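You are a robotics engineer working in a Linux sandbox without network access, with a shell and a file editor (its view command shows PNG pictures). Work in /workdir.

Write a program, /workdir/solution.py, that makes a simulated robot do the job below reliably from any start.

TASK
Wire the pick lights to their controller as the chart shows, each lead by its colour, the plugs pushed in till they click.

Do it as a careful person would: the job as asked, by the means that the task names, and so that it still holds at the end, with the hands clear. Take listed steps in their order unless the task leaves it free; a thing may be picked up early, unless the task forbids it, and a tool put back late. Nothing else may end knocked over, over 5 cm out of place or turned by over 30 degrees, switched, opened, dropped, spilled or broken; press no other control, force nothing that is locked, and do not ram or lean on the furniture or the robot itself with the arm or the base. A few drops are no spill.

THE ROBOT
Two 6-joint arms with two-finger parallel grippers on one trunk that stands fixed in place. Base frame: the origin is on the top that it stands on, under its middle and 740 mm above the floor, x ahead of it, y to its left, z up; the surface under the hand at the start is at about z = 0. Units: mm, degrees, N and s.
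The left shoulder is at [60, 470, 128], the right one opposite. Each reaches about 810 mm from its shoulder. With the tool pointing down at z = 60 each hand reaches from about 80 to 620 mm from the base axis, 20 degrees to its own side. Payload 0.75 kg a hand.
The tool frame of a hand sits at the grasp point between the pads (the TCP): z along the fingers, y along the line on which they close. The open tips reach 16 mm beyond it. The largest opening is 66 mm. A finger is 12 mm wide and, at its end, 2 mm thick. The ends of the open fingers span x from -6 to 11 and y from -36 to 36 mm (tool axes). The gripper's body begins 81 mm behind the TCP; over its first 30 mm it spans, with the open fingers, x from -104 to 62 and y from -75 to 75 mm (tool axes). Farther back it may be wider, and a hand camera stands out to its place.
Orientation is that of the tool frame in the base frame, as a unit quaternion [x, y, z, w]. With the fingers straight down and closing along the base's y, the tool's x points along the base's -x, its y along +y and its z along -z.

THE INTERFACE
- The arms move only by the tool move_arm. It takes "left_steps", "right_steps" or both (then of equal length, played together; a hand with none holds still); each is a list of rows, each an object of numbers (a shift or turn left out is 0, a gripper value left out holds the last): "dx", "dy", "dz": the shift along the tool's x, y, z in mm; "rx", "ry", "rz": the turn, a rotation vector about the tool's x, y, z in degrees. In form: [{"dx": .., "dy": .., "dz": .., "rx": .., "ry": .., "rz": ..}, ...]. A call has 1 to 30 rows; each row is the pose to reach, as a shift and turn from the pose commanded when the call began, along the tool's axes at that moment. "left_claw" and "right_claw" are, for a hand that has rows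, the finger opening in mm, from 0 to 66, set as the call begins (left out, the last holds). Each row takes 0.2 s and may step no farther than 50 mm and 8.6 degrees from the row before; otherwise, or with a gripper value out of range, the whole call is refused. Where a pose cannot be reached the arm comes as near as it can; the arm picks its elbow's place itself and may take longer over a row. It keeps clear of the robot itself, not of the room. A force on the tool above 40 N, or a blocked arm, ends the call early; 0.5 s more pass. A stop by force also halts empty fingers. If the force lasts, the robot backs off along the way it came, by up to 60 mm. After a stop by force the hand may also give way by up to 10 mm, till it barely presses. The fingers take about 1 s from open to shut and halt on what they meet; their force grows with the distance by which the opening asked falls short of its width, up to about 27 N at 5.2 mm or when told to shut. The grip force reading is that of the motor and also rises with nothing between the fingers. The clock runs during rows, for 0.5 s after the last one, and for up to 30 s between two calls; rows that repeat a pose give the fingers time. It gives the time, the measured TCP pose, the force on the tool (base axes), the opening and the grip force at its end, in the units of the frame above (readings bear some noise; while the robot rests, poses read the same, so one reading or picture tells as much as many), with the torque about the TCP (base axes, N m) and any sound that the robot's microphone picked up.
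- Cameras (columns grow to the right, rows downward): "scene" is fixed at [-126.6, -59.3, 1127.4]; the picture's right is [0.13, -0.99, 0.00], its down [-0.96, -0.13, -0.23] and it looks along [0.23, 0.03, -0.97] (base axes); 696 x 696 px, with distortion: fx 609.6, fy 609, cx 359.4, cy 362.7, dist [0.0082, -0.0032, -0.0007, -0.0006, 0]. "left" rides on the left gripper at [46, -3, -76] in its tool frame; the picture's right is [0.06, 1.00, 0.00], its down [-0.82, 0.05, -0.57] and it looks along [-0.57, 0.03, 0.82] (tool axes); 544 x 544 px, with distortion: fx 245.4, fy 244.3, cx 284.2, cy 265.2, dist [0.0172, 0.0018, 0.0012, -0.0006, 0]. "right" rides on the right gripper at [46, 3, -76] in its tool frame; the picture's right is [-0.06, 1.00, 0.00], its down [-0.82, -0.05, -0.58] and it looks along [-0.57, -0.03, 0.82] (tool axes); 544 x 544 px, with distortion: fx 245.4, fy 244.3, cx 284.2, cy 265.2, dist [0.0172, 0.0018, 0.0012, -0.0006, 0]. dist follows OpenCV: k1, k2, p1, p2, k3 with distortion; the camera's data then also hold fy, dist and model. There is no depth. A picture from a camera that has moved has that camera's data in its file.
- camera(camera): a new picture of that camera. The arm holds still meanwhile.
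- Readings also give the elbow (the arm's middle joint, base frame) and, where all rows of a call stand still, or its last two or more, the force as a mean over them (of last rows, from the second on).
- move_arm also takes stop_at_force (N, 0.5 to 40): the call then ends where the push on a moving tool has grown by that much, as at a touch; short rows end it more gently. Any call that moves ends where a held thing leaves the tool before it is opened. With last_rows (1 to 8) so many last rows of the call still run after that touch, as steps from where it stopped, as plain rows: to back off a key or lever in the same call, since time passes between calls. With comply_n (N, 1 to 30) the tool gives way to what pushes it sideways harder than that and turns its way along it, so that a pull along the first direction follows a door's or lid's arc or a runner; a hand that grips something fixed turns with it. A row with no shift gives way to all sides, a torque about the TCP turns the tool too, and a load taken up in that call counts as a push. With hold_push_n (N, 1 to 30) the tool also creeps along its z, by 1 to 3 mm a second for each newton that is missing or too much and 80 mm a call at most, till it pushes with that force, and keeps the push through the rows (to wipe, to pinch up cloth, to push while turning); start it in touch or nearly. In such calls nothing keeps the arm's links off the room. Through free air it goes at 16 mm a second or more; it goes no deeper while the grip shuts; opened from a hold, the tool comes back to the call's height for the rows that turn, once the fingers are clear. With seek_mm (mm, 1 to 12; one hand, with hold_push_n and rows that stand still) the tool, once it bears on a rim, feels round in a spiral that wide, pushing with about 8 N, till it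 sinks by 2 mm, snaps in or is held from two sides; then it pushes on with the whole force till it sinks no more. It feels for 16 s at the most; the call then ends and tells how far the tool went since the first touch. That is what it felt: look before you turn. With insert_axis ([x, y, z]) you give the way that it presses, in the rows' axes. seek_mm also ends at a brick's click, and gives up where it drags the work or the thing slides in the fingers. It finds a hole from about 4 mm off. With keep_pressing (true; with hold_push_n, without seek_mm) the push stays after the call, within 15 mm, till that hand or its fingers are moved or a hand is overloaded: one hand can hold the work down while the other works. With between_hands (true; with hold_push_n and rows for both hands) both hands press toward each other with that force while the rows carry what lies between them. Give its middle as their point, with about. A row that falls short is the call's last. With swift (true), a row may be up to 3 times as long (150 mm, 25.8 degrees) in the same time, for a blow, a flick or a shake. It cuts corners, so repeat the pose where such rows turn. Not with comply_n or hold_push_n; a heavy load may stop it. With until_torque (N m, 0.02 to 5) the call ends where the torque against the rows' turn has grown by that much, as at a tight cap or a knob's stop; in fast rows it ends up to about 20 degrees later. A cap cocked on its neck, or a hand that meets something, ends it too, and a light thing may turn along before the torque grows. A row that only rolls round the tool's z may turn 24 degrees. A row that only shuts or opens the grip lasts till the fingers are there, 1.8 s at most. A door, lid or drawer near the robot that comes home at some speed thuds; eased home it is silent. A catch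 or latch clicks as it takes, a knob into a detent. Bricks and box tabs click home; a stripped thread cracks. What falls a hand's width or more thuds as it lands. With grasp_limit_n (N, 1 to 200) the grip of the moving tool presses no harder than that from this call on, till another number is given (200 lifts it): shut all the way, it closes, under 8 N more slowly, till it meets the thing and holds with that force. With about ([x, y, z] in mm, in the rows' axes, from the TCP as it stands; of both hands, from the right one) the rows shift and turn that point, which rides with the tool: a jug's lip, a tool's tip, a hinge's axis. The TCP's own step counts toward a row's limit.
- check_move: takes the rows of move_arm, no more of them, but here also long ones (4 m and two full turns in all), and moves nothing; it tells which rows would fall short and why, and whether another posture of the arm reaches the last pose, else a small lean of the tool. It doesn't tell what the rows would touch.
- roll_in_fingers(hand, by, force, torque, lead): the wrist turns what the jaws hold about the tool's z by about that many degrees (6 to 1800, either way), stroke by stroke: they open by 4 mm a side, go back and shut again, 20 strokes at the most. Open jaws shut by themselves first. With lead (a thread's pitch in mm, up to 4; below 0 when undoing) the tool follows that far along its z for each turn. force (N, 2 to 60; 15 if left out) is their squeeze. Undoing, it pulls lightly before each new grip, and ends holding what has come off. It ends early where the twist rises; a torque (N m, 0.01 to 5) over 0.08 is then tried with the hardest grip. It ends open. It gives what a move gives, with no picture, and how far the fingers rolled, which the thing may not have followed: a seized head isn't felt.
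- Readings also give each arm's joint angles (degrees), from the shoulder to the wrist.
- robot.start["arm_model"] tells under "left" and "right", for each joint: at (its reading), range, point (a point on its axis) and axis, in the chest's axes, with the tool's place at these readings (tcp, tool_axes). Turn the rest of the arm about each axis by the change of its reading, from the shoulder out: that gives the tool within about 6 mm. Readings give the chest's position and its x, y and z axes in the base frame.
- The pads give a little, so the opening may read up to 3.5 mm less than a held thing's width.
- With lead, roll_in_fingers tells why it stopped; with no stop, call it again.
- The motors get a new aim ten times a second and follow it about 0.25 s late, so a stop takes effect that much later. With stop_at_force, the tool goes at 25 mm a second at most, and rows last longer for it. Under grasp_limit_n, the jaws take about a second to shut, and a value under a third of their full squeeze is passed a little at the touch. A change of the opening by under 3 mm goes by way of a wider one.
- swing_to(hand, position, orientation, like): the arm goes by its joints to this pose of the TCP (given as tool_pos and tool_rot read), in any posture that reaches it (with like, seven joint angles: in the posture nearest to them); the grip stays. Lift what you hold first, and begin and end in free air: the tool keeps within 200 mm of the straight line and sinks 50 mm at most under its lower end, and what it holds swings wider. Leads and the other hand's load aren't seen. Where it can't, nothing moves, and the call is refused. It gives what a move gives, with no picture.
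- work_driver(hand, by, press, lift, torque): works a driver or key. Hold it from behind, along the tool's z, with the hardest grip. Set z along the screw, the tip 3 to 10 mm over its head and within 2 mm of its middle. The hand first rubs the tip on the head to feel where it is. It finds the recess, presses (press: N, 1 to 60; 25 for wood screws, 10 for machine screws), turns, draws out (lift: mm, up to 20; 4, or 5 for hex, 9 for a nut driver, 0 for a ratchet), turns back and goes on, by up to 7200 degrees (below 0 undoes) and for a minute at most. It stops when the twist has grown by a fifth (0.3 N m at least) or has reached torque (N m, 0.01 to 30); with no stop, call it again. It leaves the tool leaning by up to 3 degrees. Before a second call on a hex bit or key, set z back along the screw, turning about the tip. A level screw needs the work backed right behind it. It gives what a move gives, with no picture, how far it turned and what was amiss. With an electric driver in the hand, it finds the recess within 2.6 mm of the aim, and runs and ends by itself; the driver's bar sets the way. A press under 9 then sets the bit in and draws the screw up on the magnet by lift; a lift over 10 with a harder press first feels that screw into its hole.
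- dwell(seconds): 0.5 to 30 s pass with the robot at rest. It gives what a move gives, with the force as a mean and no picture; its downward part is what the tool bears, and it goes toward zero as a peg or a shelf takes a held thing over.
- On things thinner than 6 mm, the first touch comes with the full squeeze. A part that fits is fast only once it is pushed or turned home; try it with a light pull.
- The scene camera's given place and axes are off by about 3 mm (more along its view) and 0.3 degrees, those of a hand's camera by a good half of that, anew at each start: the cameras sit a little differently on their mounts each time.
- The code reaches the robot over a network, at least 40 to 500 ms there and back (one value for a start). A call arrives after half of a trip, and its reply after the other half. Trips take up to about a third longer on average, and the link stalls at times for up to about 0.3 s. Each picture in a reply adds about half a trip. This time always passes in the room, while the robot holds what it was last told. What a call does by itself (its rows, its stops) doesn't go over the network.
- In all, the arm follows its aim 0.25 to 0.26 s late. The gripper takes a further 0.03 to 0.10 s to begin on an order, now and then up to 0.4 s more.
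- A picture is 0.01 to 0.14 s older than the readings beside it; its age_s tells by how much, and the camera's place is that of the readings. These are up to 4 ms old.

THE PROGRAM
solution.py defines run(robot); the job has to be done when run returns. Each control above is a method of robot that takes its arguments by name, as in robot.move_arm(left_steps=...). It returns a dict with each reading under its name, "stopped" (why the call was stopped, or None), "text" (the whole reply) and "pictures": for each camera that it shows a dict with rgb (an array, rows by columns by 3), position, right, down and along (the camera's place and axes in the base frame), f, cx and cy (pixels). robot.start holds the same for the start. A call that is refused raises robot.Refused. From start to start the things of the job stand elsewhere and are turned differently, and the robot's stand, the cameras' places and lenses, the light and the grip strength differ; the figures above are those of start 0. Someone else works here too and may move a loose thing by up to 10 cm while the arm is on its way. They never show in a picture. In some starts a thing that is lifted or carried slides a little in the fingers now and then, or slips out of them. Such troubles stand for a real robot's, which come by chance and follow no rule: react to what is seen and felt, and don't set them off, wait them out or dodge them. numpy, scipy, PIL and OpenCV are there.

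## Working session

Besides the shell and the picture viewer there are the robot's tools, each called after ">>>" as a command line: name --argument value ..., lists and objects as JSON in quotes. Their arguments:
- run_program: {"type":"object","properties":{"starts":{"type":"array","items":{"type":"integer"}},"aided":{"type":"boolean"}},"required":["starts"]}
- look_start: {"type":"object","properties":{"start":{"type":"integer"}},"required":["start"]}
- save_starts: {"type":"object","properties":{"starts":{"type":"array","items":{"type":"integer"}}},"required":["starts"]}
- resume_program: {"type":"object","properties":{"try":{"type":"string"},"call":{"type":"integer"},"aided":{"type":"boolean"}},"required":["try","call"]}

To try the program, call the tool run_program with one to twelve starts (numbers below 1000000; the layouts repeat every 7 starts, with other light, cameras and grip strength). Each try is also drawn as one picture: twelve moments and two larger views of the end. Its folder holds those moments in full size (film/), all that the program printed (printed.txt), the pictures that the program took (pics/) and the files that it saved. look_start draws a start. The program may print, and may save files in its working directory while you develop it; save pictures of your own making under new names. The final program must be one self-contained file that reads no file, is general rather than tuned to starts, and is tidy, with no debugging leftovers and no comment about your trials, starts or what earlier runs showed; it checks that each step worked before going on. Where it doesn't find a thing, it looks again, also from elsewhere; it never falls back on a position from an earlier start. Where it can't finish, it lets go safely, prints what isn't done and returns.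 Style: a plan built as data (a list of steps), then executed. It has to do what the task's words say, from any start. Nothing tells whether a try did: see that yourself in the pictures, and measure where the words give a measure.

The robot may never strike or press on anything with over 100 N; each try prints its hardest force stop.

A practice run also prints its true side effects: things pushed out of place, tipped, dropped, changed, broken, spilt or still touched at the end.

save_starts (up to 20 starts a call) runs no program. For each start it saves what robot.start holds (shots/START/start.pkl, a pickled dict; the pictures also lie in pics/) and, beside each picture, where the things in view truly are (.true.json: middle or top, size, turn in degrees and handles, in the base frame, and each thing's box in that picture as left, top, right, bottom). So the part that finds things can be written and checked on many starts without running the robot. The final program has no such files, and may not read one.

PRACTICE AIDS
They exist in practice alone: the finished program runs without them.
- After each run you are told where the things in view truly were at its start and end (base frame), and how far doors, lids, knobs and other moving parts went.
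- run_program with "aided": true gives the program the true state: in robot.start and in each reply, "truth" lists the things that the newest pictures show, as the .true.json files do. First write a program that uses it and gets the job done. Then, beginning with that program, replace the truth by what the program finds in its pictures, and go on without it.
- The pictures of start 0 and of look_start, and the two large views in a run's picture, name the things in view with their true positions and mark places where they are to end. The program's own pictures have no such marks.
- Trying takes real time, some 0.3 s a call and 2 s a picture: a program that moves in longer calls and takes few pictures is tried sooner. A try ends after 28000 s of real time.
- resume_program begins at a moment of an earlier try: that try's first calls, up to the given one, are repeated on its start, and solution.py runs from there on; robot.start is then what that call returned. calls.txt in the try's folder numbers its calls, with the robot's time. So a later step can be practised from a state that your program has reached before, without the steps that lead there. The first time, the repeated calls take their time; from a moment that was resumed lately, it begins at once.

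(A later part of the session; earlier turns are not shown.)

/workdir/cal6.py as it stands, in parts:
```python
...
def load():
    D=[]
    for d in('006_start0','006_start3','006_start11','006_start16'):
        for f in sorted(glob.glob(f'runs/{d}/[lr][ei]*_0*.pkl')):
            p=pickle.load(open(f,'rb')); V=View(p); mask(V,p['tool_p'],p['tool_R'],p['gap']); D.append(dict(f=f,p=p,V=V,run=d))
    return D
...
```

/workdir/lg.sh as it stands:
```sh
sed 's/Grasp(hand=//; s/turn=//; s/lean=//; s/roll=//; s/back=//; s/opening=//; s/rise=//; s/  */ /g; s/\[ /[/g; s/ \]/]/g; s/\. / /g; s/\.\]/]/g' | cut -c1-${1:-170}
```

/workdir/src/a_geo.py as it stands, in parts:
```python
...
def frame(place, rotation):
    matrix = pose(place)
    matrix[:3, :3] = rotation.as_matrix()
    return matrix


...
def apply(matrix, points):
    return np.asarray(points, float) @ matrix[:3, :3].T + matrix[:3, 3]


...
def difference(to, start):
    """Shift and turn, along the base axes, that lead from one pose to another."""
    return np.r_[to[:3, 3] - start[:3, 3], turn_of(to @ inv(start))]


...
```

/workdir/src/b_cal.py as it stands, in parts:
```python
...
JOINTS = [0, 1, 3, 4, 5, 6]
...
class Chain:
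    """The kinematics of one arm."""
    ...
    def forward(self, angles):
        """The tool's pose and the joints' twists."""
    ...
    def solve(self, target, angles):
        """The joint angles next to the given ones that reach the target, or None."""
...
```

>>> run_program --starts '[100,101,102,103,104,105,106,107,108,109,110,111]'

```text
start 100: the program ran to its end; ended at 545 s after 339 calls; force stops 0; side effects: none; picture: runs/016_start100/film.png
truly, at the start (base frame, mm): red lead middle [35.0, -101.0, 3.0]; red plug middle [113.0, -36.0, 7.0], turned -77.0 degrees; red plug middle [134.0, -124.0, 7.0], turned -77.0 degrees; green lead middle [96.0, 133.0, 3.0]; green plug middle [197.0, 148.0, 7.0], turned -108.0 degrees; green plug middle [170.0, 62.0, 7.0], turned -108.0 degrees; blue lead middle [84.0, 243.0, 3.0]; blue plug middle [176.0, 286.0, 7.0], turned -91.0 degrees; blue plug middle [175.0, 196.0, 7.0], turned -91.0 degrees; yellow lead middle [40.0, -272.0, 3.0]; yellow plug middle [133.0, -231.0, 7.0], turned -93.0 degrees; yellow plug middle [129.0, -321.0, 7.0], turned -93.0 degrees; wiring chart middle [483.0, -22.0, 131.0], turned -96.0 degrees
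truly, at the end (base frame, mm): red lead middle [135.0, 55.0, 18.0]; red plug middle [223.0, 114.0, 34.0], turned -90.0 degrees; red plug middle [222.0, -4.0, 34.0], turned -90.0 degrees; green lead middle [134.0, 218.0, 17.0]; green plug middle [222.0, 274.0, 33.0], turned -90.0 degrees; green plug middle [222.0, 166.0, 33.0], turned -90.0 degrees; blue lead middle [135.0, -113.0, 18.0]; blue plug middle [222.0, -56.0, 34.0], turned -90.0 degrees; blue plug middle [222.0, -174.0, 34.0], turned -90.0 degrees; yellow lead middle [133.0, -280.0, 17.0]; yellow plug middle [222.0, -226.0, 33.0], turned -90.0 degrees; yellow plug middle [222.0, -334.0, 33.0], turned -90.0 degrees; clip box middle [180.0, 600.0, 9.0], turned -95.0 degrees; soap box middle [50.0, 600.0, 9.0], turned -86.0 degrees; teal mailer right inner wall middle [88.0, 706.0, 2.0], turned to 0.0 degrees (shut 90.0, open 0.0)
truly, parts that move: teal mailer right inner wall turns from 90 (shut) to 0 (open) degrees: 0 at the start, 0 to 0 on the way, 0 at the end
All four leads are wired as the chart shows, and every plug has latched.
picks 12 touches 9 shoves 0 troubles 0 pulls 0 views 103

start 101: the program ran to its end; ended at 473 s after 325 calls; force stops 0; side effects: none; picture: runs/016_start101/film.png
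truly, at the start (base frame, mm): red lead middle [78.0, -148.0, 3.0]; red plug middle [146.0, -72.0, 7.0], turned -67.0 degrees; red plug middle [180.0, -155.0, 7.0], turned -67.0 degrees; green lead middle [107.0, 125.0, 6.0]; green plug middle [207.0, 106.0, 7.0], turned -129.0 degrees; green plug middle [150.0, 36.0, 7.0], turned -129.0 degrees; blue lead middle [-3.0, 117.0, 3.0]; blue plug middle [75.0, 184.0, 7.0], turned -76.0 degrees; blue plug middle [97.0, 96.0, 7.0], turned -76.0 degrees; yellow lead middle [14.0, -294.0, 3.0]; yellow plug middle [77.0, -220.0, 7.0], turned -68.0 degrees; yellow plug middle [116.0, -287.0, 7.0], turned -60.0 degrees; wiring chart middle [459.0, -146.0, 131.0], turned -99.0 degrees
truly, at the end (base frame, mm): red lead middle [135.0, 54.0, 17.0]; red plug middle [222.0, 114.0, 34.0], turned -90.0 degrees; red plug middle [222.0, -4.0, 33.0], turned -90.0 degrees; green lead middle [135.0, 215.0, 19.0]; green plug middle [222.0, 274.0, 34.0], turned -90.0 degrees; green plug middle [222.0, 166.0, 34.0], turned -90.0 degrees; blue lead middle [135.0, -115.0, 17.0]; blue plug middle [223.0, -56.0, 34.0], turned -90.0 degrees; blue plug middle [222.0, -174.0, 34.0], turned -90.0 degrees; yellow lead middle [133.0, -281.0, 17.0]; yellow plug middle [222.0, -226.0, 33.0], turned -91.0 degrees; yellow plug middle [222.0, -334.0, 33.0], turned -90.0 degrees; clip box middle [180.0, 600.0, 9.0], turned -95.0 degrees; soap box middle [50.0, 600.0, 9.0], turned -86.0 degrees; wiring chart middle [459.0, -146.0, 131.0], turned -99.0 degrees; teal mailer right inner wall middle [88.0, 706.0, 2.0], turned to 0.0 degrees (shut 90.0, open 0.0)
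truly, parts that move: teal mailer right inner wall turns from 90 (shut) to 0 (open) degrees: 0 at the start, 0 to 0 on the way, 0 at the end
All four leads are wired as the chart shows, and every plug has latched.
picks 11 touches 9 shoves 0 troubles 0 pulls 0 views 98

start 102: the program ran to its end; ended at 545 s after 363 calls; force stops 0; side effects: none; picture: runs/016_start102/film.png
truly, at the start (base frame, mm): red lead middle [70.0, -100.0, 3.0]; red plug middle [141.0, -28.0, 7.0], turned -71.0 degrees; red plug middle [171.0, -113.0, 7.0], turned -71.0 degrees; green lead middle [20.0, 125.0, 3.0]; green plug middle [117.0, 156.0, 7.0], turned -99.0 degrees; green plug middle [103.0, 67.0, 7.0], turned -99.0 degrees; blue lead middle [-74.0, 190.0, 3.0]; blue plug middle [21.0, 153.0, 7.0], turned -85.0 degrees; yellow lead middle [-24.0, -237.0, 3.0]; yellow plug middle [78.0, -242.0, 7.0], turned -119.0 degrees; yellow plug middle [35.0, -321.0, 7.0], turned -119.0 degrees; wiring chart middle [428.0, 67.0, 131.0], turned -91.0 degrees
truly, at the end (base frame, mm): red lead middle [135.0, 55.0, 17.0]; red plug middle [223.0, 114.0, 34.0], turned -90.0 degrees; red plug middle [222.0, -4.0, 33.0], turned -90.0 degrees; green lead middle [133.0, 220.0, 17.0]; green plug middle [221.0, 274.0, 34.0], turned -90.0 degrees; green plug middle [222.0, 166.0, 33.0], turned -90.0 degrees; blue lead middle [135.0, -115.0, 17.0]; blue plug middle [223.0, -56.0, 34.0], turned -90.0 degrees; blue plug middle [222.0, -174.0, 34.0], turned -90.0 degrees; yellow lead middle [134.0, -279.0, 17.0]; yellow plug middle [222.0, -226.0, 33.0], turned -90.0 degrees; yellow plug middle [222.0, -334.0, 33.0], turned -90.0 degrees; clip box middle [180.0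, 600.0, 9.0], turned -95.0 degrees; soap box middle [50.0, 600.0, 9.0], turned -86.0 degrees; teal mailer right inner wall middle [88.0, 706.0, 2.0], turned to 0.0 degrees (shut 90.0, open 0.0); teal mailer right wall top middle [88.0, 740.0, 2.0], turned to 0.0 degrees (shut 90.0, open 0.0)
truly, parts that move: teal mailer right inner wall turns from 90 (shut) to 0 (open) degrees: 0 at the start, 0 to 0 on the way, 0 at the end; teal mailer right wall top turns from 90 (shut) to 0 (open) degrees: 0 at the start, 0 to 0 on the way, 0 at the end; teal mailer right back ear turns from 90 (shut) to 0 (open) degrees: 0 at the start, 0 to 0 on the way, 0 at the end
All four leads are wired as the chart shows, and every plug has latched.
picks 13 touches 11 shoves 0 troubles 2 pulls 0 views 110
TROUBLE Trouble('the fingers did not close on the blue plug')
TROUBLE Trouble('the fingers did not close on the blue plug')

start 103: the program ran to its end; ended at 637 s after 355 calls; force stops 0; side effects: none; picture: runs/016_start103/film.png
truly, at the start (base frame, mm): red lead middle [79.0, -116.0, 3.0]; red plug middle [181.0, -124.0, 7.0], turned -121.0 degrees; red plug middle [135.0, -201.0, 7.0], turned -121.0 degrees; green lead middle [35.0, 101.0, 3.0]; green plug middle [141.0, 107.0, 7.0], turned -118.0 degrees; green plug middle [99.0, 27.0, 7.0], turned -118.0 degrees; blue lead middle [-28.0, 185.0, 3.0]; blue plug middle [60.0, 237.0, 7.0], turned -85.0 degrees; blue plug middle [67.0, 147.0, 7.0], turned -85.0 degrees; yellow lead middle [7.0, -302.0, 3.0]; yellow plug middle [97.0, -253.0, 7.0], turned -88.0 degrees; yellow plug middle [101.0, -343.0, 7.0], turned -88.0 degrees; wiring chart middle [438.0, -130.0, 131.0], turned -77.0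 degrees; clip box middle [180.0, 600.0, 9.0], turned -95.0 degrees; soap box middle [50.0, 600.0, 9.0], turned -86.0 degrees
truly, at the end (base frame, mm): red lead middle [135.0, 55.0, 17.0]; red plug middle [222.0, 114.0, 33.0], turned -90.0 degrees; red plug middle [222.0, -4.0, 33.0], turned -90.0 degrees; green lead middle [135.0, 212.0, 18.0]; green plug middle [222.0, 274.0, 34.0], turned -90.0 degrees; green plug middle [223.0, 166.0, 34.0], turned -90.0 degrees; blue lead middle [135.0, -116.0, 17.0]; blue plug middle [222.0, -56.0, 34.0], turned -90.0 degrees; blue plug middle [222.0, -174.0, 33.0], turned -90.0 degrees; yellow lead middle [133.0, -280.0, 17.0]; yellow plug middle [222.0, -226.0, 33.0], turned -90.0 degrees; yellow plug middle [222.0, -334.0, 33.0], turned -90.0 degrees; clip box middle [180.0, 600.0, 9.0], turned -95.0 degrees; soap box middle [50.0, 600.0, 9.0], turned -86.0 degrees; wiring chart middle [438.0, -130.0, 131.0], turned -77.0 degrees; teal mailer right inner wall middle [88.0, 706.0, 2.0], turned to 0.0 degrees (shut 90.0, open 0.0)
truly, parts that move: teal mailer right inner wall turns from 90 (shut) to 0 (open) degrees: 0 at the start, 0 to 0 on the way, 0 at the end
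All four leads are wired as the chart shows, and every plug has latched.
picks 12 touches 10 shoves 0 troubles 0 pulls 0 views 106

start 104: the program ran to its end; ended at 582 s after 352 calls; force stops 0; side effects: none; picture: runs/016_start104/film.png
truly, at the start (base frame, mm): red lead middle [31.0, -179.0, 3.0]; red plug middle [94.0, -98.0, 7.0], turned -64.0 degrees; red plug middle [133.0, -179.0, 7.0], turned -64.0 degrees; green lead middle [95.0, 37.0, 3.0]; green plug middle [193.0, 65.0, 7.0], turned -100.0 degrees; green plug middle [177.0, -23.0, 7.0], turned -100.0 degrees; blue lead middle [-41.0, 154.0, 3.0]; blue plug middle [5.0, 245.0, 7.0], turned -53.0 degrees; blue plug middle [59.0, 173.0, 7.0], turned -53.0 degrees; yellow lead middle [35.0, -293.0, 3.0]; yellow plug middle [131.0, -257.0, 7.0], turned -96.0 degrees; yellow plug middle [122.0, -347.0, 7.0], turned -96.0 degrees; clip box middle [180.0, 600.0, 9.0], turned -95.0 degrees; wiring chart middle [449.0, -29.0, 131.0], turned -102.0 degrees; soap box middle [50.0, 600.0, 9.0], turned -86.0 degrees
truly, at the end (base frame, mm): red lead middle [135.0, 55.0, 17.0]; red plug middle [223.0, 114.0, 34.0], turned -90.0 degrees; red plug middle [222.0, -4.0, 33.0], turned -90.0 degrees; green lead middle [134.0, 220.0, 17.0]; green plug middle [222.0, 274.0, 33.0], turned -90.0 degrees; green plug middle [222.0, 166.0, 33.0], turned -90.0 degrees; blue lead middle [135.0, -115.0, 18.0]; blue plug middle [222.0, -56.0, 33.0], turned -90.0 degrees; blue plug middle [222.0, -174.0, 35.0], turned -90.0 degrees; yellow lead middle [134.0, -280.0, 17.0]; yellow plug middle [222.0, -226.0, 33.0], turned -90.0 degrees; yellow plug middle [222.0, -334.0, 33.0], turned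 -90.0 degrees; clip box middle [180.0, 600.0, 9.0], turned -95.0 degrees; soap box middle [50.0, 600.0, 9.0], turned -86.0 degrees; teal mailer right inner wall middle [88.0, 706.0, 2.0], turned to 0.0 degrees (shut 90.0, open 0.0); teal mailer right wall top middle [88.0, 740.0, 2.0], turned to 0.0 degrees (shut 90.0, open 0.0)
truly, parts that move: teal mailer right inner wall turns from 90 (shut) to 0 (open) degrees: 0 at the start, 0 to 0 on the way, 0 at the end; teal mailer right wall top turns from 90 (shut) to 0 (open) degrees: 0 at the start, 0 to 0 on the way, 0 at the end
All four leads are wired as the chart shows, and every plug has latched.
picks 13 touches 9 shoves 0 troubles 2 pulls 0 views 108
TROUBLE Trouble('the fingers did not close on the blue plug')
TROUBLE Trouble('the fingers did not close on the blue plug')

start 105: the program crashed; ended at 0 s after 0 calls; force stops 0; side effects: none; picture: runs/016_start105/film.png
truly, at the start (base frame, mm): red lead middle [108.0, -5.0, 3.0]; red plug middle [208.0, -21.0, 7.0], turned -125.0 degrees; red plug middle [156.0, -95.0, 7.0], turned -125.0 degrees; green lead middle [88.0, 129.0, 3.0]; green plug middle [196.0, 131.0, 7.0], turned -125.0 degrees; green plug middle [145.0, 57.0, 7.0], turned -125.0 degrees; blue lead middle [-29.0, 234.0, 3.0]; blue plug middle [69.0, 261.0, 7.0], turned -101.0 degrees; blue plug middle [51.0, 173.0, 7.0], turned -101.0 degrees; yellow lead middle [-12.0, -167.0, 3.0]; yellow plug middle [89.0, -150.0, 7.0], turned -106.0 degrees; yellow plug middle [63.0, -236.0, 7.0], turned -106.0 degrees; wiring chart middle [434.0, -16.0, 131.0], turned -87.0 degrees
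truly, at the end (base frame, mm): red lead middle [108.0, -5.0, 3.0]; red plug middle [208.0, -21.0, 7.0], turned -125.0 degrees; red plug middle [156.0, -95.0, 7.0], turned -125.0 degrees; green lead middle [88.0, 129.0, 3.0]; green plug middle [196.0, 131.0, 7.0], turned -125.0 degrees; green plug middle [145.0, 57.0, 7.0], turned -125.0 degrees; blue lead middle [-29.0, 234.0, 3.0]; blue plug middle [69.0, 261.0, 7.0], turned -101.0 degrees; blue plug middle [51.0, 173.0, 7.0], turned -101.0 degrees; yellow lead middle [-12.0, -167.0, 3.0]; yellow plug middle [89.0, -150.0, 7.0], turned -106.0 degrees; yellow plug middle [63.0, -236.0, 7.0], turned -106.0 degrees; wiring chart middle [434.0, -16.0, 131.0], turned -87.0 degrees
Traceback (most recent call last):
  File "solution.py", line 1340, in run
    undone = carry_out(job, preparation) or carry_out(job, calibration)
             ~~~~~~~~~^^^^^^^^^^^^^^^^^^
  File "solution.py", line 1323, in carry_out
    if step.action(*step.arguments):
       ~~~~~~~~~~~^^^^^^^^^^^^^^^^^
  File "solution.py", line 917, in park
    self.travel(arm, hand_pose((250, 430 * arm.side, 225)))
    ~~~~~~~~~~~^^^^^^^^^^^^^^^^^^^^^^^^^^^^^^^^^^^^^^^^^^^^
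  File "solution.py", line 903, in travel
    first, last = raised(arm.tool, height), raised(target, height)
                         ^^^^^^^^
  File "solution.py", line 576, in tool
    return self.chain.forward(self.angles + self.offsets)[0]
                              ~~~~~~~~~~~~^~~~~~~~~~~~~~
TypeError: unsupported operand type(s) for +: 'NoneType' and 'float'

start 106: the program ran to its end; ended at 613 s after 378 calls; force stops 0; side effects: none; picture: runs/016_start106/film.png
truly, at the start (base frame, mm): red lead middle [113.0, -224.0, 3.0]; red plug middle [207.0, -185.0, 7.0], turned -94.0 degrees; red plug middle [201.0, -275.0, 7.0], turned -94.0 degrees; green lead middle [66.0, 87.0, 3.0]; green plug middle [168.0, 97.0, 7.0], turned -111.0 degrees; green plug middle [135.0, 13.0, 7.0], turned -111.0 degrees; blue lead middle [69.0, 258.0, 3.0]; blue plug middle [170.0, 275.0, 7.0], turned -107.0 degrees; blue plug middle [143.0, 189.0, 7.0], turned -107.0 degrees; yellow lead middle [16.0, -290.0, 4.0]; yellow plug middle [113.0, -257.0, 7.0], turned -97.0 degrees; yellow plug middle [102.0, -346.0, 7.0], turned -97.0 degrees; wiring chart middle [405.0, 75.0, 131.0], turned -86.0 degrees
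truly, at the end (base frame, mm): red lead middle [137.0, 45.0, 16.0]; red plug middle [223.0, 114.0, 34.0], turned -90.0 degrees; red plug middle [222.0, -4.0, 33.0], turned -90.0 degrees; green lead middle [133.0, 220.0, 17.0]; green plug middle [221.0, 274.0, 34.0], turned -90.0 degrees; green plug middle [222.0, 166.0, 34.0], turned -90.0 degrees; blue lead middle [135.0, -113.0, 17.0]; blue plug middle [222.0, -56.0, 34.0], turned -90.0 degrees; blue plug middle [222.0, -174.0, 34.0], turned -90.0 degrees; yellow lead middle [134.0, -279.0, 17.0]; yellow plug middle [222.0, -226.0, 33.0], turned -90.0 degrees; yellow plug middle [222.0, -334.0, 33.0], turned -91.0 degrees; clip box middle [180.0, 600.0, 9.0], turned -95.0 degrees; soap box middle [50.0, 600.0, 9.0], turned -86.0 degrees; teal mailer right inner wall middle [88.0, 706.0, 2.0], turned to 0.0 degrees (shut 90.0, open 0.0); wiring chart middle [405.0, 75.0, 131.0], turned -86.0 degrees
truly, parts that move: teal mailer right inner wall turns from 90 (shut) to 0 (open) degrees: 0 at the start, 0 to 0 on the way, 0 at the end; teal mailer right wall top turns from 90 (shut) to 0 (open) degrees: 0 at the start, 0 to 0 on the way, 0 at the end
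All four leads are wired as the chart shows, and every plug has latched.
picks 14 touches 9 shoves 0 troubles 0 pulls 0 views 115

start 107: the program ran to its end; ended at 509 s after 360 calls; force stops 0; side effects: none; picture: runs/016_start107/film.png
truly, at the start (base frame, mm): red lead middle [35.0, -101.0, 3.0]; red plug middle [113.0, -36.0, 7.0], turned -77.0 degrees; red plug middle [134.0, -124.0, 7.0], turned -77.0 degrees; green lead middle [96.0, 133.0, 3.0]; green plug middle [197.0, 148.0, 7.0], turned -108.0 degrees; green plug middle [170.0, 62.0, 7.0], turned -108.0 degrees; blue lead middle [84.0, 243.0, 3.0]; blue plug middle [176.0, 286.0, 7.0], turned -91.0 degrees; blue plug middle [175.0, 196.0, 7.0], turned -91.0 degrees; yellow lead middle [40.0, -272.0, 3.0]; yellow plug middle [133.0, -231.0, 7.0], turned -93.0 degrees; yellow plug middle [129.0, -321.0, 7.0], turned -93.0 degrees; wiring chart middle [483.0, -22.0, 131.0], turned -96.0 degrees
truly, at the end (base frame, mm): red lead middle [135.0, 52.0, 17.0]; red plug middle [222.0, 114.0, 33.0], turned -90.0 degrees; red plug middle [222.0, -4.0, 34.0], turned -90.0 degrees; green lead middle [134.0, 218.0, 17.0]; green plug middle [222.0, 274.0, 34.0], turned -90.0 degrees; green plug middle [223.0, 166.0, 34.0], turned -90.0 degrees; blue lead middle [160.0, -89.0, 27.0]; blue plug middle [222.0, -174.0, 34.0], turned -90.0 degrees; blue plug middle [222.0, -56.0, 34.0], turned -90.0 degrees; yellow lead middle [133.0, -280.0, 17.0]; yellow plug middle [222.0, -226.0, 33.0], turned -89.0 degrees; yellow plug middle [222.0, -334.0, 33.0], turned -90.0 degrees
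truly, parts that move: teal mailer right inner wall turns from 90 (shut) to 0 (open) degrees: 0 at the start, 0 to 0 on the way, 0 at the end; teal mailer right back ear turns from 90 (shut) to 0 (open) degrees: 0 at the start, 0 to 0 on the way, 0 at the end
All four leads are wired as the chart shows, and every plug has latched.
picks 12 touches 12 shoves 0 troubles 0 pulls 0 views 106

start 108: the program ran to its end; ended at 479 s after 318 calls; force stops 0; side effects: none; picture: runs/016_start108/film.png
truly, at the start (base frame, mm): red lead middle [78.0, -148.0, 3.0]; red plug middle [146.0, -72.0, 7.0], turned -67.0 degrees; red plug middle [180.0, -155.0, 7.0], turned -67.0 degrees; green lead middle [107.0, 125.0, 6.0]; green plug middle [207.0, 106.0, 7.0], turned -129.0 degrees; green plug middle [150.0, 36.0, 7.0], turned -129.0 degrees; blue lead middle [-3.0, 117.0, 3.0]; blue plug middle [75.0, 184.0, 7.0], turned -76.0 degrees; blue plug middle [97.0, 96.0, 7.0], turned -76.0 degrees; yellow lead middle [15.0, -294.0, 3.0]; yellow plug middle [77.0, -220.0, 7.0], turned -68.0 degrees; yellow plug middle [116.0, -287.0, 7.0], turned -60.0 degrees; wiring chart middle [459.0, -146.0, 131.0], turned -99.0 degrees
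truly, at the end (base frame, mm): red lead middle [135.0, 54.0, 17.0]; red plug middle [222.0, 114.0, 34.0], turned -90.0 degrees; red plug middle [222.0, -4.0, 33.0], turned -90.0 degrees; green lead middle [136.0, 212.0, 19.0]; green plug middle [222.0, 274.0, 34.0], turned -90.0 degrees; green plug middle [222.0, 166.0, 34.0], turned -90.0 degrees; blue lead middle [135.0, -115.0, 17.0]; blue plug middle [222.0, -56.0, 34.0], turned -90.0 degrees; blue plug middle [223.0, -174.0, 34.0], turned -90.0 degrees; yellow lead middle [134.0, -281.0, 17.0]; yellow plug middle [222.0, -226.0, 33.0], turned -90.0 degrees; yellow plug middle [222.0, -334.0, 33.0], turned -90.0 degrees; clip box middle [180.0, 600.0, 9.0], turned -95.0 degrees; soap box middle [50.0, 600.0, 9.0], turned -86.0 degrees; wiring chart middle [459.0, -146.0, 131.0], turned -99.0 degrees; teal mailer right inner wall middle [88.0, 706.0, 2.0], turned to 0.0 degrees (shut 90.0, open 0.0)
truly, parts that move: teal mailer right inner wall turns from 90 (shut) to 0 (open) degrees: 0 at the start, 0 to 0 on the way, 0 at the end
All four leads are wired as the chart shows, and every plug has latched.
picks 11 touches 8 shoves 0 troubles 0 pulls 0 views 97

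start 109: the program ran to its end; ended at 476 s after 318 calls; force stops 0; side effects: none; picture: runs/016_start109/film.png
truly, at the start (base frame, mm): red lead middle [70.0, -100.0, 3.0]; red plug middle [141.0, -28.0, 7.0], turned -71.0 degrees; red plug middle [171.0, -113.0, 7.0], turned -71.0 degrees; green lead middle [20.0, 125.0, 3.0]; green plug middle [117.0, 156.0, 7.0], turned -99.0 degrees; green plug middle [103.0, 67.0, 7.0], turned -99.0 degrees; blue lead middle [-74.0, 190.0, 3.0]; blue plug middle [13.0, 243.0, 7.0], turned -85.0 degrees; blue plug middle [21.0, 153.0, 7.0], turned -85.0 degrees; yellow lead middle [-24.0, -237.0, 3.0]; yellow plug middle [78.0, -242.0, 7.0], turned -119.0 degrees; yellow plug middle [35.0, -321.0, 7.0], turned -119.0 degrees; wiring chart middle [428.0, 67.0, 131.0], turned -91.0 degrees
truly, at the end (base frame, mm): red lead middle [135.0, 55.0, 17.0]; red plug middle [222.0, 114.0, 34.0], turned -90.0 degrees; red plug middle [222.0, -4.0, 33.0], turned -90.0 degrees; green lead middle [134.0, 219.0, 17.0]; green plug middle [222.0, 274.0, 33.0], turned -90.0 degrees; green plug middle [222.0, 166.0, 34.0], turned -90.0 degrees; blue lead middle [135.0, -116.0, 17.0]; blue plug middle [222.0, -56.0, 33.0], turned -90.0 degrees; blue plug middle [222.0, -174.0, 33.0], turned -90.0 degrees; yellow lead middle [133.0, -279.0, 17.0]; yellow plug middle [222.0, -226.0, 34.0], turned -90.0 degrees; yellow plug middle [222.0, -334.0, 33.0], turned -90.0 degrees; wiring chart middle [428.0, 67.0, 131.0], turned -91.0 degrees
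All four leads are wired as the chart shows, and every plug has latched.
picks 11 touches 8 shoves 0 troubles 0 pulls 0 views 97

start 110: the program ran to its end; ended at 587 s after 357 calls; force stops 0; side effects: none; picture: runs/016_start110/film.png
truly, at the start (base frame, mm): red lead middle [79.0, -116.0, 3.0]; red plug middle [181.0, -124.0, 7.0], turned -121.0 degrees; red plug middle [135.0, -201.0, 7.0], turned -121.0 degrees; green lead middle [35.0, 101.0, 3.0]; green plug middle [141.0, 107.0, 7.0], turned -118.0 degrees; green plug middle [99.0, 27.0, 7.0], turned -118.0 degrees; blue lead middle [-28.0, 185.0, 3.0]; blue plug middle [60.0, 237.0, 7.0], turned -85.0 degrees; blue plug middle [67.0, 147.0, 7.0], turned -85.0 degrees; yellow lead middle [7.0, -302.0, 3.0]; yellow plug middle [97.0, -253.0, 7.0], turned -88.0 degrees; yellow plug middle [101.0, -343.0, 7.0], turned -88.0 degrees; wiring chart middle [438.0, -130.0, 131.0], turned -77.0 degrees
truly, at the end (base frame, mm): red lead middle [135.0, 55.0, 17.0]; red plug middle [222.0, 114.0, 33.0], turned -90.0 degrees; red plug middle [222.0, -4.0, 33.0], turned -90.0 degrees; green lead middle [134.0, 211.0, 17.0]; green plug middle [222.0, 274.0, 34.0], turned -89.0 degrees; green plug middle [222.0, 166.0, 33.0], turned -90.0 degrees; blue lead middle [135.0, -116.0, 17.0]; blue plug middle [222.0, -56.0, 33.0], turned -90.0 degrees; blue plug middle [222.0, -174.0, 34.0], turned -90.0 degrees; yellow lead middle [147.0, -279.0, 18.0]; yellow plug middle [222.0, -334.0, 33.0], turned -90.0 degrees; yellow plug middle [222.0, -226.0, 34.0], turned -90.0 degrees; wiring chart middle [438.0, -130.0, 131.0], turned -77.0 degrees
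truly, parts that move: teal mailer right inner wall turns from 90 (shut) to 0 (open) degrees: 0 at the start, 0 to 0 on the way, 0 at the end; teal mailer right back ear turns from 90 (shut) to 0 (open) degrees: 0 at the start, 0 to 0 on the way, 0 at the end; teal mailer right outer wall turns from 90 (shut) to 0 (open) degrees: -0 at the start, -0 to -0 on the way, -0 at the end
All four leads are wired as the chart shows, and every plug has latched.
picks 12 touches 8 shoves 0 troubles 0 pulls 0 views 110

start 111: the program crashed; ended at 0 s after 0 calls; force stops 0; side effects: none; picture: runs/016_start111/film.png
truly, at the start (base frame, mm): red lead middle [31.0, -179.0, 3.0]; red plug middle [94.0, -98.0, 7.0], turned -64.0 degrees; red plug middle [133.0, -179.0, 7.0], turned -64.0 degrees; green lead middle [95.0, 37.0, 3.0]; green plug middle [193.0, 65.0, 7.0], turned -100.0 degrees; green plug middle [177.0, -23.0, 7.0], turned -100.0 degrees; blue lead middle [-41.0, 154.0, 3.0]; blue plug middle [5.0, 245.0, 7.0], turned -53.0 degrees; blue plug middle [59.0, 173.0, 7.0], turned -53.0 degrees; yellow lead middle [35.0, -293.0, 3.0]; yellow plug middle [131.0, -257.0, 7.0], turned -96.0 degrees; yellow plug middle [122.0, -347.0, 7.0], turned -96.0 degrees; wiring chart middle [449.0, -29.0, 131.0], turned -102.0 degrees
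truly, at the end (base frame, mm): red lead middle [31.0, -179.0, 3.0]; red plug middle [94.0, -98.0, 7.0], turned -64.0 degrees; red plug middle [133.0, -179.0, 7.0], turned -64.0 degrees; green lead middle [95.0, 37.0, 3.0]; green plug middle [193.0, 65.0, 7.0], turned -100.0 degrees; green plug middle [177.0, -23.0, 7.0], turned -100.0 degrees; blue lead middle [-41.0, 154.0, 3.0]; blue plug middle [5.0, 245.0, 7.0], turned -53.0 degrees; blue plug middle [59.0, 173.0, 7.0], turned -53.0 degrees; yellow lead middle [35.0, -293.0, 3.0]; yellow plug middle [131.0, -257.0, 7.0], turned -96.0 degrees; yellow plug middle [122.0, -347.0, 7.0], turned -96.0 degrees; wiring chart middle [449.0, -29.0, 131.0], turned -102.0 degrees
Traceback (most recent call last):
  File "solution.py", line 1340, in run
    undone = carry_out(job, preparation) or carry_out(job, calibration)
             ~~~~~~~~~^^^^^^^^^^^^^^^^^^
  File "solution.py", line 1323, in carry_out
    if step.action(*step.arguments):
       ~~~~~~~~~~~^^^^^^^^^^^^^^^^^
  File "solution.py", line 917, in park
    self.travel(arm, hand_pose((250, 430 * arm.side, 225)))
    ~~~~~~~~~~~^^^^^^^^^^^^^^^^^^^^^^^^^^^^^^^^^^^^^^^^^^^^
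  File "solution.py", line 903, in travel
    first, last = raised(arm.tool, height), raised(target, height)
                         ^^^^^^^^
  File "solution.py", line 576, in tool
    return self.chain.forward(self.angles + self.offsets)[0]
                              ~~~~~~~~~~~~^~~~~~~~~~~~~~
TypeError: unsupported operand type(s) for +: 'NoneType' and 'float'
```

>>> save_starts --starts '[105,111,112,113,114,115,116,117,118,119,120,121,122,123,124,125,126,127,128,129]'

```text
shots/105: start.pkl, pics/000_scene.true.json, pics/000_right.true.json, pics/000_left.true.json
shots/111: start.pkl, pics/000_scene.true.json, pics/000_right.true.json, pics/000_left.true.json
shots/112: start.pkl, pics/000_scene.true.json, pics/000_right.true.json, pics/000_left.true.json
shots/113: start.pkl, pics/000_scene.true.json, pics/000_right.true.json, pics/000_left.true.json
shots/114: start.pkl, pics/000_scene.true.json, pics/000_right.true.json, pics/000_left.true.json
shots/115: start.pkl, pics/000_scene.true.json, pics/000_right.true.json, pics/000_left.true.json
shots/116: start.pkl, pics/000_scene.true.json, pics/000_right.true.json, pics/000_left.true.json
shots/117: start.pkl, pics/000_scene.true.json, pics/000_right.true.json, pics/000_left.true.json
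shots/118: start.pkl, pics/000_scene.true.json, pics/000_right.true.json, pics/000_left.true.json
shots/119: start.pkl, pics/000_scene.true.json, pics/000_right.true.json, pics/000_left.true.json
shots/120: start.pkl, pics/000_scene.true.json, pics/000_right.true.json, pics/000_left.true.json
shots/121: start.pkl, pics/000_scene.true.json, pics/000_right.true.json, pics/000_left.true.json
shots/122: start.pkl, pics/000_scene.true.json, pics/000_right.true.json, pics/000_left.true.json
shots/123: start.pkl, pics/000_scene.true.json, pics/000_right.true.json, pics/000_left.true.json
shots/124: start.pkl, pics/000_scene.true.json, pics/000_right.true.json, pics/000_left.true.json
shots/125: start.pkl, pics/000_scene.true.json, pics/000_right.true.json, pics/000_left.true.json
shots/126: start.pkl, pics/000_scene.true.json, pics/000_right.true.json, pics/000_left.true.json
shots/127: start.pkl, pics/000_scene.true.json, pics/000_right.true.json, pics/000_left.true.json
shots/128: start.pkl, pics/000_scene.true.json, pics/000_right.true.json, pics/000_left.true.json
shots/129: start.pkl, pics/000_scene.true.json, pics/000_right.true.json, pics/000_left.true.json
```

```bash
cd /workdir; cat core.py | head -30; python3 - <<'E'
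import pickle,numpy as np,glob,os
np.set_printoptions(precision=1,suppress=True,linewidth=200)
for d in sorted(os.listdir('shots'),key=int):
    s=pickle.load(open(f'shots/{d}/start.pkl','rb'))
    print(d,*[(np.array(s[h+'_tool_pos']).round(),np.array(s[h+'_joint angles']).round()) for h in('left','right')])
E
```

```text
import glob,pickle,time,sys,json,os
from util import ld,save,sheet
exec(''.join(open('/workdir/src/'+f).read() for f in('a_geo.py','b_cal.py','c_plug.py','d_arm.py','e_table.py','f_grasp.py','g_job.py')))
np.set_printoptions(precision=1,suppress=True,linewidth=200)
def show(T): return np.r_[T[:3,3],Rotation.from_matrix(T[:3,:3]).as_euler('xyz',degrees=True)]
def things(i): return json.load(open(f'/workdir/shots/{i}/pics/000_scene.true.json'))['things']
def lv(f):
    d=pickle.load(open(f,'rb')); R=d['read_pose']
    if 'png' in d: d['rgb']=cv2.imdecode(d.pop('png'),1)
    v=View(dict(rgb=d['rgb'],position=R[:3,3],right=R[:3,0],down=R[:3,1],along=R[:3,2],f=d['focal'][0],fy=d['focal'][1],cx=d['centre'][0],cy=d['centre'][1],dist=d['dist']))
    for k,x in d.items(): setattr(v,k,x)
    if 'mount' in d:
        P=v.pose; v.pose=v.read_pose; hide_fingers(v,v.read_pose@inv(v.mount),v.gap); v.pose=P
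    return v
def pic(f):
    from PIL import Image
    d=json.load(open(f[:-4]+'.json')); d['rgb']=np.array(Image.open(f).convert('RGB')); return d
say=print
0 (array([397., 470., 247.]), array([ 0., -4.,  0., 91., -0., 94., -0.])) (array([ 331., -342.,  254.]), array([ 25., -11.,   0.,  97.,   0.,  94.,  25.]))
1 (array([397., 470., 305.]), array([  0.,  -2.,   0.,  78.,  -0., 105.,  -0.])) (array([ 357., -373.,  311.]), array([ 18.,  -7.,   0.,  82.,   0., 106.,  18.]))
2 (array([287.,  31., 251.]), array([ 63.,  34.,   0.,  35.,   0., 112.,  62.])) (array([ 365., -332.,  254.]), array([24., -4.,  0., 90., -0., 95., 24.]))
3 (array([286.,  41., 252.]), array([ 62.,  30.,   0.,  41.,   0., 109.,  62.])) (array([ 388., -417.,  254.]), array([ 9., -4.,  0., 90.,  0., 95.,  9.]))
4 (array([287.,  28., 251.]), array([ 63.,  36.,   0.,  32.,   0., 113.,  62.])) (array([ 306., -285.,  319.]), array([ 37.,  -7.,   0.,  80.,   0., 107.,  37.]))
5 (array([396., 470., 248.]), array([-0., -4.,  0., 91.,  0., 94., -0.])) (array([ 321., -348.,  254.]), array([ 25., -13.,   0.,  99.,   0.,  95.,  25.]))
6 (array([349.,  54., 250.]), array([ 55.,  42.,   0.,  21.,   0., 118.,  55.])) (array([ 289., -302.,  333.]), array([ 36., -10.,   0.,  81.,   0., 110.,  36.]))
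7 (array([301., 470., 325.]), array([  0., -19.,   0.,  91.,  -0., 109.,  -0.])) (array([ 280., -310.,  343.]), array([ 36., -12.,   0.,  81.,   0., 112.,  36.]))
8 (array([396., 470., 248.]), array([ 0., -4.,  0., 91., -0., 94., -0.])) (array([ 350., -293.,  254.]), array([31., -3.,  0., 89.,  0., 95., 31.]))
9 (array([397., 471., 295.]), array([ -0.,  -2.,   0.,  80.,   0., 103.,  -0.])) (array([ 311., -280.,  300.]), array([ 37.,  -6.,   0.,  84.,   0., 104.,  37.]))
10 (array([396., 470., 248.]), array([ 0., -4.,  0., 91., -0., 94., -0.])) (array([ 372., -285.,  253.]), array([31.,  2.,  0., 84.,  0., 96., 31.]))
11 (array([396., 471., 248.]), array([-0., -4.,  0., 91.,  0., 94., -0.])) (array([ 386., -344.,  254.]), array([21., -1.,  0., 87., -0., 95., 21.]))
12 (array([396., 470., 247.]), array([-0., -4.,  0., 91.,  0., 94., -0.])) (array([ 322., -266.,  254.]), array([38., -4.,  0., 90.,  0., 95., 38.]))
13 (array([396., 471., 248.]), array([-0., -4.,  0., 91.,  0., 94., -0.])) (array([ 334., -332.,  254.]), array([27., -9.,  0., 95.,  0., 95., 27.]))
14 (array([288.,  18., 251.]), array([ 63.,  41.,   0.,  21.,   0., 118.,  63.])) (array([ 357., -306.,  290.]), array([ 29.,  -2.,   0.,  81.,   0., 102.,  29.]))
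15 (array([286.,  34., 252.]), array([ 63.,  33.,   0.,  36.,   0., 111.,  62.])) (array([ 422., -425.,  254.]), array([ 7.,  2.,  0., 83., -0., 96.,  7.]))
16 (array([287.,  33., 251.]), array([ 63.,  33.,   0.,  36.,   0., 112.,  62.])) (array([ 398., -336.,  254.]), array([22.,  2.,  0., 83., -0., 96., 22.]))
17 (array([397., 470., 278.]), array([  0.,  -3.,   0.,  84.,  -0., 100.,  -0.])) (array([ 319., -270.,  283.]), array([ 38.,  -5.,   0.,  85.,  -0., 100.,  38.]))
18 (array([301., 471., 324.]), array([ -0., -19.,   0.,  91.,   0., 109.,  -0.])) (array([ 299., -292.,  332.]), array([ 37.,  -8.,   0.,  79.,   0., 110.,  36.]))
19 (array([301., 470., 325.]), array([ -0., -19.,   0.,  91.,   0., 109.,  -0.])) (array([ 298., -293.,  332.]), array([ 36.,  -8.,   0.,  79.,   0., 110.,  36.]))
105 (array([350.,  50., 248.]), array([ 56.,  47.,   0.,  11.,   0., 123.,  55.])) (array([ 326., -260.,  254.]), array([38., -3.,  0., 89.,  0., 95., 38.]))
111 (array([288.,  15., 251.]), array([ 63.,  45.,   0.,  14.,   0., 122.,  63.])) (array([ 345., -298.,  254.]), array([31., -4.,  0., 90.,  0., 95., 31.]))
112 (array([301., 470., 325.]), array([  0., -19.,   0.,  91.,  -0., 109.,  -0.])) (array([ 293., -298.,  339.]), array([ 36.,  -9.,   0.,  79.,   0., 111.,  36.]))
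113 (array([288.,  16., 252.]), array([ 63.,  45.,   0.,  15.,   0., 121.,  63.])) (array([ 351., -336.,  278.]), array([25., -6.,  0., 88., -0., 99., 25.]))
114 (array([397., 470., 249.]), array([-0., -4.,  0., 90.,  0., 94., -0.])) (array([ 322., -266.,  254.]), array([38., -5.,  0., 90., -0., 95., 38.]))
115 (array([301., 470., 325.]), array([  0., -19.,   0.,  91.,  -0., 109.,  -0.])) (array([ 295., -297.,  333.]), array([ 36.,  -9.,   0.,  80.,   0., 110.,  36.]))
116 (array([396., 471., 247.]), array([-0., -4.,  0., 91.,  0., 94., -0.])) (array([ 396., -330.,  254.]), array([23.,  2.,  0., 83., -0., 96., 22.]))
117 (array([287.,  30., 252.]), array([ 63.,  34.,   0.,  34.,   0., 112.,  62.])) (array([ 297., -294.,  313.]), array([ 36., -10.,   0.,  85.,   0., 106.,  36.]))
118 (array([396., 471., 248.]), array([-0., -4.,  0., 91.,  0., 94., -0.])) (array([ 363., -377.,  254.]), array([17., -7.,  0., 94.,  0., 95., 17.]))
119 (array([396., 470., 248.]), array([ 0., -4.,  0., 91., -0., 94., -0.])) (array([ 417., -385.,  253.]), array([13.,  2.,  0., 83.,  0., 96., 13.]))
120 (array([286.,  32., 251.]), array([ 63.,  34.,   0.,  36.,   0., 112.,  62.])) (array([ 428., -401.,  253.]), array([11.,  4.,  0., 81., -0., 96., 10.]))
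121 (array([396., 470., 277.]), array([ -0.,  -3.,   0.,  84.,   0., 100.,  -0.])) (array([ 330., -256.,  282.]), array([ 38.,  -2.,   0.,  82.,  -0., 101.,  38.]))
122 (array([301., 470., 325.]), array([  0., -19.,   0.,  91.,  -0., 109.,  -0.])) (array([ 306., -285.,  344.]), array([ 37.,  -5.,   0.,  73.,  -0., 113.,  37.]))
123 (array([397., 471., 300.]), array([ -0.,  -2.,   0.,  79.,   0., 104.,  -0.])) (array([ 308., -283.,  306.]), array([ 37.,  -7.,   0.,  83.,  -0., 105.,  37.]))
124 (array([397., 470., 284.]), array([ -0.,  -3.,   0.,  83.,   0., 101.,  -0.])) (array([ 322., -266.,  290.]), array([ 38.,  -4.,   0.,  83.,   0., 102.,  38.]))
125 (array([396., 471., 247.]), array([-0., -4.,  0., 91.,  0., 94., -0.])) (array([ 372., -314.,  253.]), array([26., -1.,  0., 87.,  0., 95., 26.]))
126 (array([349.,  53., 254.]), array([ 55.,  42.,   0.,  20.,   0., 119.,  55.])) (array([ 322., -266.,  291.]), array([ 38.,  -4.,   0.,  82.,   0., 102.,  38.]))
127 (array([397., 470., 289.]), array([  0.,  -3.,   0.,  81.,  -0., 102.,  -0.])) (array([ 291., -301.,  295.]), array([ 36., -12.,   0.,  90.,  -0., 102.,  36.]))
128 (array([289.,  16., 251.]), array([ 63.,  44.,   0.,  16.,   0., 121.,  63.])) (array([ 331., -255.,  286.]), array([ 38.,  -1.,   0.,  80.,  -0., 102.,  38.]))
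129 (array([286.,  41., 252.]), array([ 62.,  31.,   0.,  41.,  -0., 110.,  62.])) (array([ 401., -338.,  253.]), array([21.,  2.,  0., 83.,  0., 96., 21.]))
```

```bash
cd /workdir; cat > t12.py <<'E'
from core import *
for d in (105,111,113,128,6,0):
    s=pickle.load(open(f'shots/{d}/start.pkl','rb'))
    c=Chain(s,'left'); a=np.array(s['left_joint angles'])[JOINTS]
    R=frame(s['left_tool_pos'],Rotation.from_quat(s['left_tool_rot']))
    print(d,a,c.zero,difference(c.forward(a)[0],R).round(2),c.solve(R,a))
    if d==105:
        print(c.limits.T)
        for e in range(-10,30,4):
            b=a.copy(); b[2]=e; print(e,np.linalg.norm(apply(c.forward(b)[0],(0,0,0))-c.points[1]).round(1), np.linalg.det(c.forward(b)[1])*1e6)
E
python3 t12.py
```

```text
105 [ 55.5  47.2  10.6   0.  123.4  55.1] [ 55.5  47.2  10.6  -0.  123.4  55.1] [-0.5 -0.3 -0.1 -0.1  0.1 -0. ] None
[[-175. -104.    2. -175. -105. -175.]
 [ 175.   70.  178.  175.  126.  175.]]
-10 550.3 -346.6367315643683
-6 546.6 -293.9750153719346
-2 542.3 -234.7205610521473
2 537.2 -169.4720949635894
6 531.6 -98.93582546658659
10 525.3 -23.914444054493945
14 518.4 54.705720084436116
18 510.8 135.96915558707457
22 502.7 218.86696677827274
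26 493.9 302.35372003082915
111 [ 63.4  45.   14.4   0.  121.6  63.1] [ 63.4  45.   14.4  -0.  121.6  63. ] [-0.2 -0.1 -0.2 -0.  -0.1  0.1] None
113 [ 63.4  44.6  15.1   0.  121.3  63. ] [ 63.4  44.6  15.1   0.  121.3  63. ] [-0.1 -0.2  0.1 -0.   0.1 -0. ] [ 63.4  44.1  16.   -0.1 120.8  63. ]
128 [ 63.3  44.3  15.8   0.  120.9  63. ] [ 63.3  44.2  15.8  -0.  120.9  63. ] [ 0.3 -0.  -0.5 -0.  -0.1 -0. ] [ 63.3  45.   14.4   0.  121.7  63.1]
6 [ 55.2  41.6  21.4   0.  118.3  54.9] [ 55.2  41.6  21.4  -0.  118.3  54.9] [ 0.1  0.3 -0.6  0.   0.1  0.1] [ 55.3  41.8  20.9  -0.1 118.5  54.8]
0 [ 0.2 -3.8 90.7 -0.2 93.8 -0.2] [ 0.2 -3.8 90.8 -0.2 93.8 -0.2] [-0.2 -0.2  0.3 -0.  -0.   0.1] [ 0.2 -3.7 90.7 -0.2 93.8 -0.3]
```

```bash
cd /workdir; for s in 102 104; do echo == $s; awk '/STEP plug in both ends of the blue/{f=1} /STEP find the yellow/{f=0} f' runs/016_start$s/log.txt | grep "  pick \|lay down\|near\|hover\|TROUB\|view\|in port\|in hand" | sh lg.sh 130 | head -42; done
```

```text
== 102
 pick blue [105.5 208.5 6 0 0 50] 'left', 0, 15, 0, 5, 30, 1)
 view 69
 hover [104.4 209.1 6.5 0 -1.7 54.9] 0.80
 view 70
 near [104.9 209.7 5.8 -0.8 0.2 54.8] 0.69 'left', 0, 15, 0, 5, 23, 1)
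 view 71
 in hand [-1.2 0.3 1.3 0.8 2.7 0.1] tips [-1.8 -0.3 -5.7] 0.82
 lay down [140 -100 6 0 0 -60]
 view 72
 view 73
 pick blue [39.5 199.5 6 0 0 90] 'left', 0, 15, 20, 5, 30, 1)
 view 74
 hover [38.3 199.8 5.7 1.7 -2.3 93.5] 0.75
 view 75
 near [37.4 200 4.9 12.1 -6.6 94] 0.39 'left', 0, 15, 20, 5, 23, 1)
TROUBLE Trouble('the fingers did not close on the blue plug')
 view 76
 view 77
 pick blue [39.5 199.5 6 0 0 90] 'left', 0, 15, 20, 5, 30, 1)
 view 78
 hover [36.8 200.1 4.9 2.1 -1.8 91.8] 0.71
 view 79
 near [37.1 199.4 5.9 2.2 -0.9 92] 0.66 'left', 0, 15, 20, 1, 23, 1)
TROUBLE Trouble('the fingers did not close on the blue plug')
 view 80
 view 81
 pick blue [36.5 199.5 6 0 0 90] 'left', 180, 15, 0, 5, 30, 1)
 view 82
 hover [34.4 195.2 3.9 2.6 -22.4 90.6] 0.61
 view 83
 near [34.7 196.1 6.6 2.9 -4.2 92.4] 0.60 'left', 180, 15, 0, 5, 30, 1)
 view 84
 in hand [-2.4 1 -2.5 0.2 -19.8 1.3] tips [-4.7 -0.9 0.5] 0.36
 lay down [80 -100 6 0 0 40]
 view 85
 view 86
 view 87
 view 88
 pick blue [138.5 -109.5 6 0 0 50] 'right', 0, 15, 0, 5, 30, 1)
 view 89
 hover [138.1 -108 5.4 -2.3 -5.6 52.7] 0.66
 view 90
== 104
 pick blue [57.5 174 6.2 0 0 40] 'left', 0, 15, 0, 5, 30, 1)
 view 68
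 hover [58.8 175.9 6.6 1.3 3.3 42.1] 0.88
 view 69
 near [58.8 176.1 6.1 0.6 1.3 42] 0.77 'left', 0, 15, 0, 5, 30, 1)
 view 70
 in hand [0.2 1.3 0.2 0.4 3.2 -0] tips [-4.2 -1.3 -5.6] 0.75
 lay down [140 -100 6.2 0 0 -60]
 view 71
 view 72
 pick blue [30.5 195 6.2 0 0 100] 'left', 0, 15, 20, 5, 30, 1)
 view 73
 hover [32.2 197.3 3 4.1 -3.8 93.5] 0.57
 view 74
 near [32.8 196.3 5.3 7.2 1.2 95.4] 0.54 'left', 0, 15, 20, 5, 23, 1)
TROUBLE Trouble('the fingers did not close on the blue plug')
 view 75
 view 76
 pick blue [32 195 6.2 0 0 90] 'left', 0, 15, 20, 5, 30, 1)
 view 77
 hover [31.3 196.4 4.2 0.5 -3.6 92.4] 0.70
 view 78
 near [30.9 196.8 4.1 5.1 -1 93.5] 0.50 'left', 0, 15, 20, 1, 23, 1)
TROUBLE Trouble('the fingers did not close on the blue plug')
 view 79
 view 80
 pick blue [30.5 195 6.2 0 0 90] 'left', 180, 15, 0, 5, 30, 1)
 view 81
 hover [32 192.5 4.5 1.5 -6 93.2] 0.70
 view 82
 near [32.1 192.8 5.3 1.4 -9.3 93] 0.64 'left', 180, 15, 0, 5, 30, 1)
 view 83
 in hand [-3 -0.5 -2.6 0.5 -18.7 1.9] tips [-2.7 0.5 -1.3] 0.38
 lay down [80 -100 6.2 0 0 40]
 view 84
 view 85
 view 86
 view 87
 pick blue [137 -109.5 6.2 0 0 50] 'right', 0, 15, 0, 5, 30, 1)
 view 88
 hover [135.6 -107.9 6.5 -1.6 -3.1 51] 0.68
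 view 89
```

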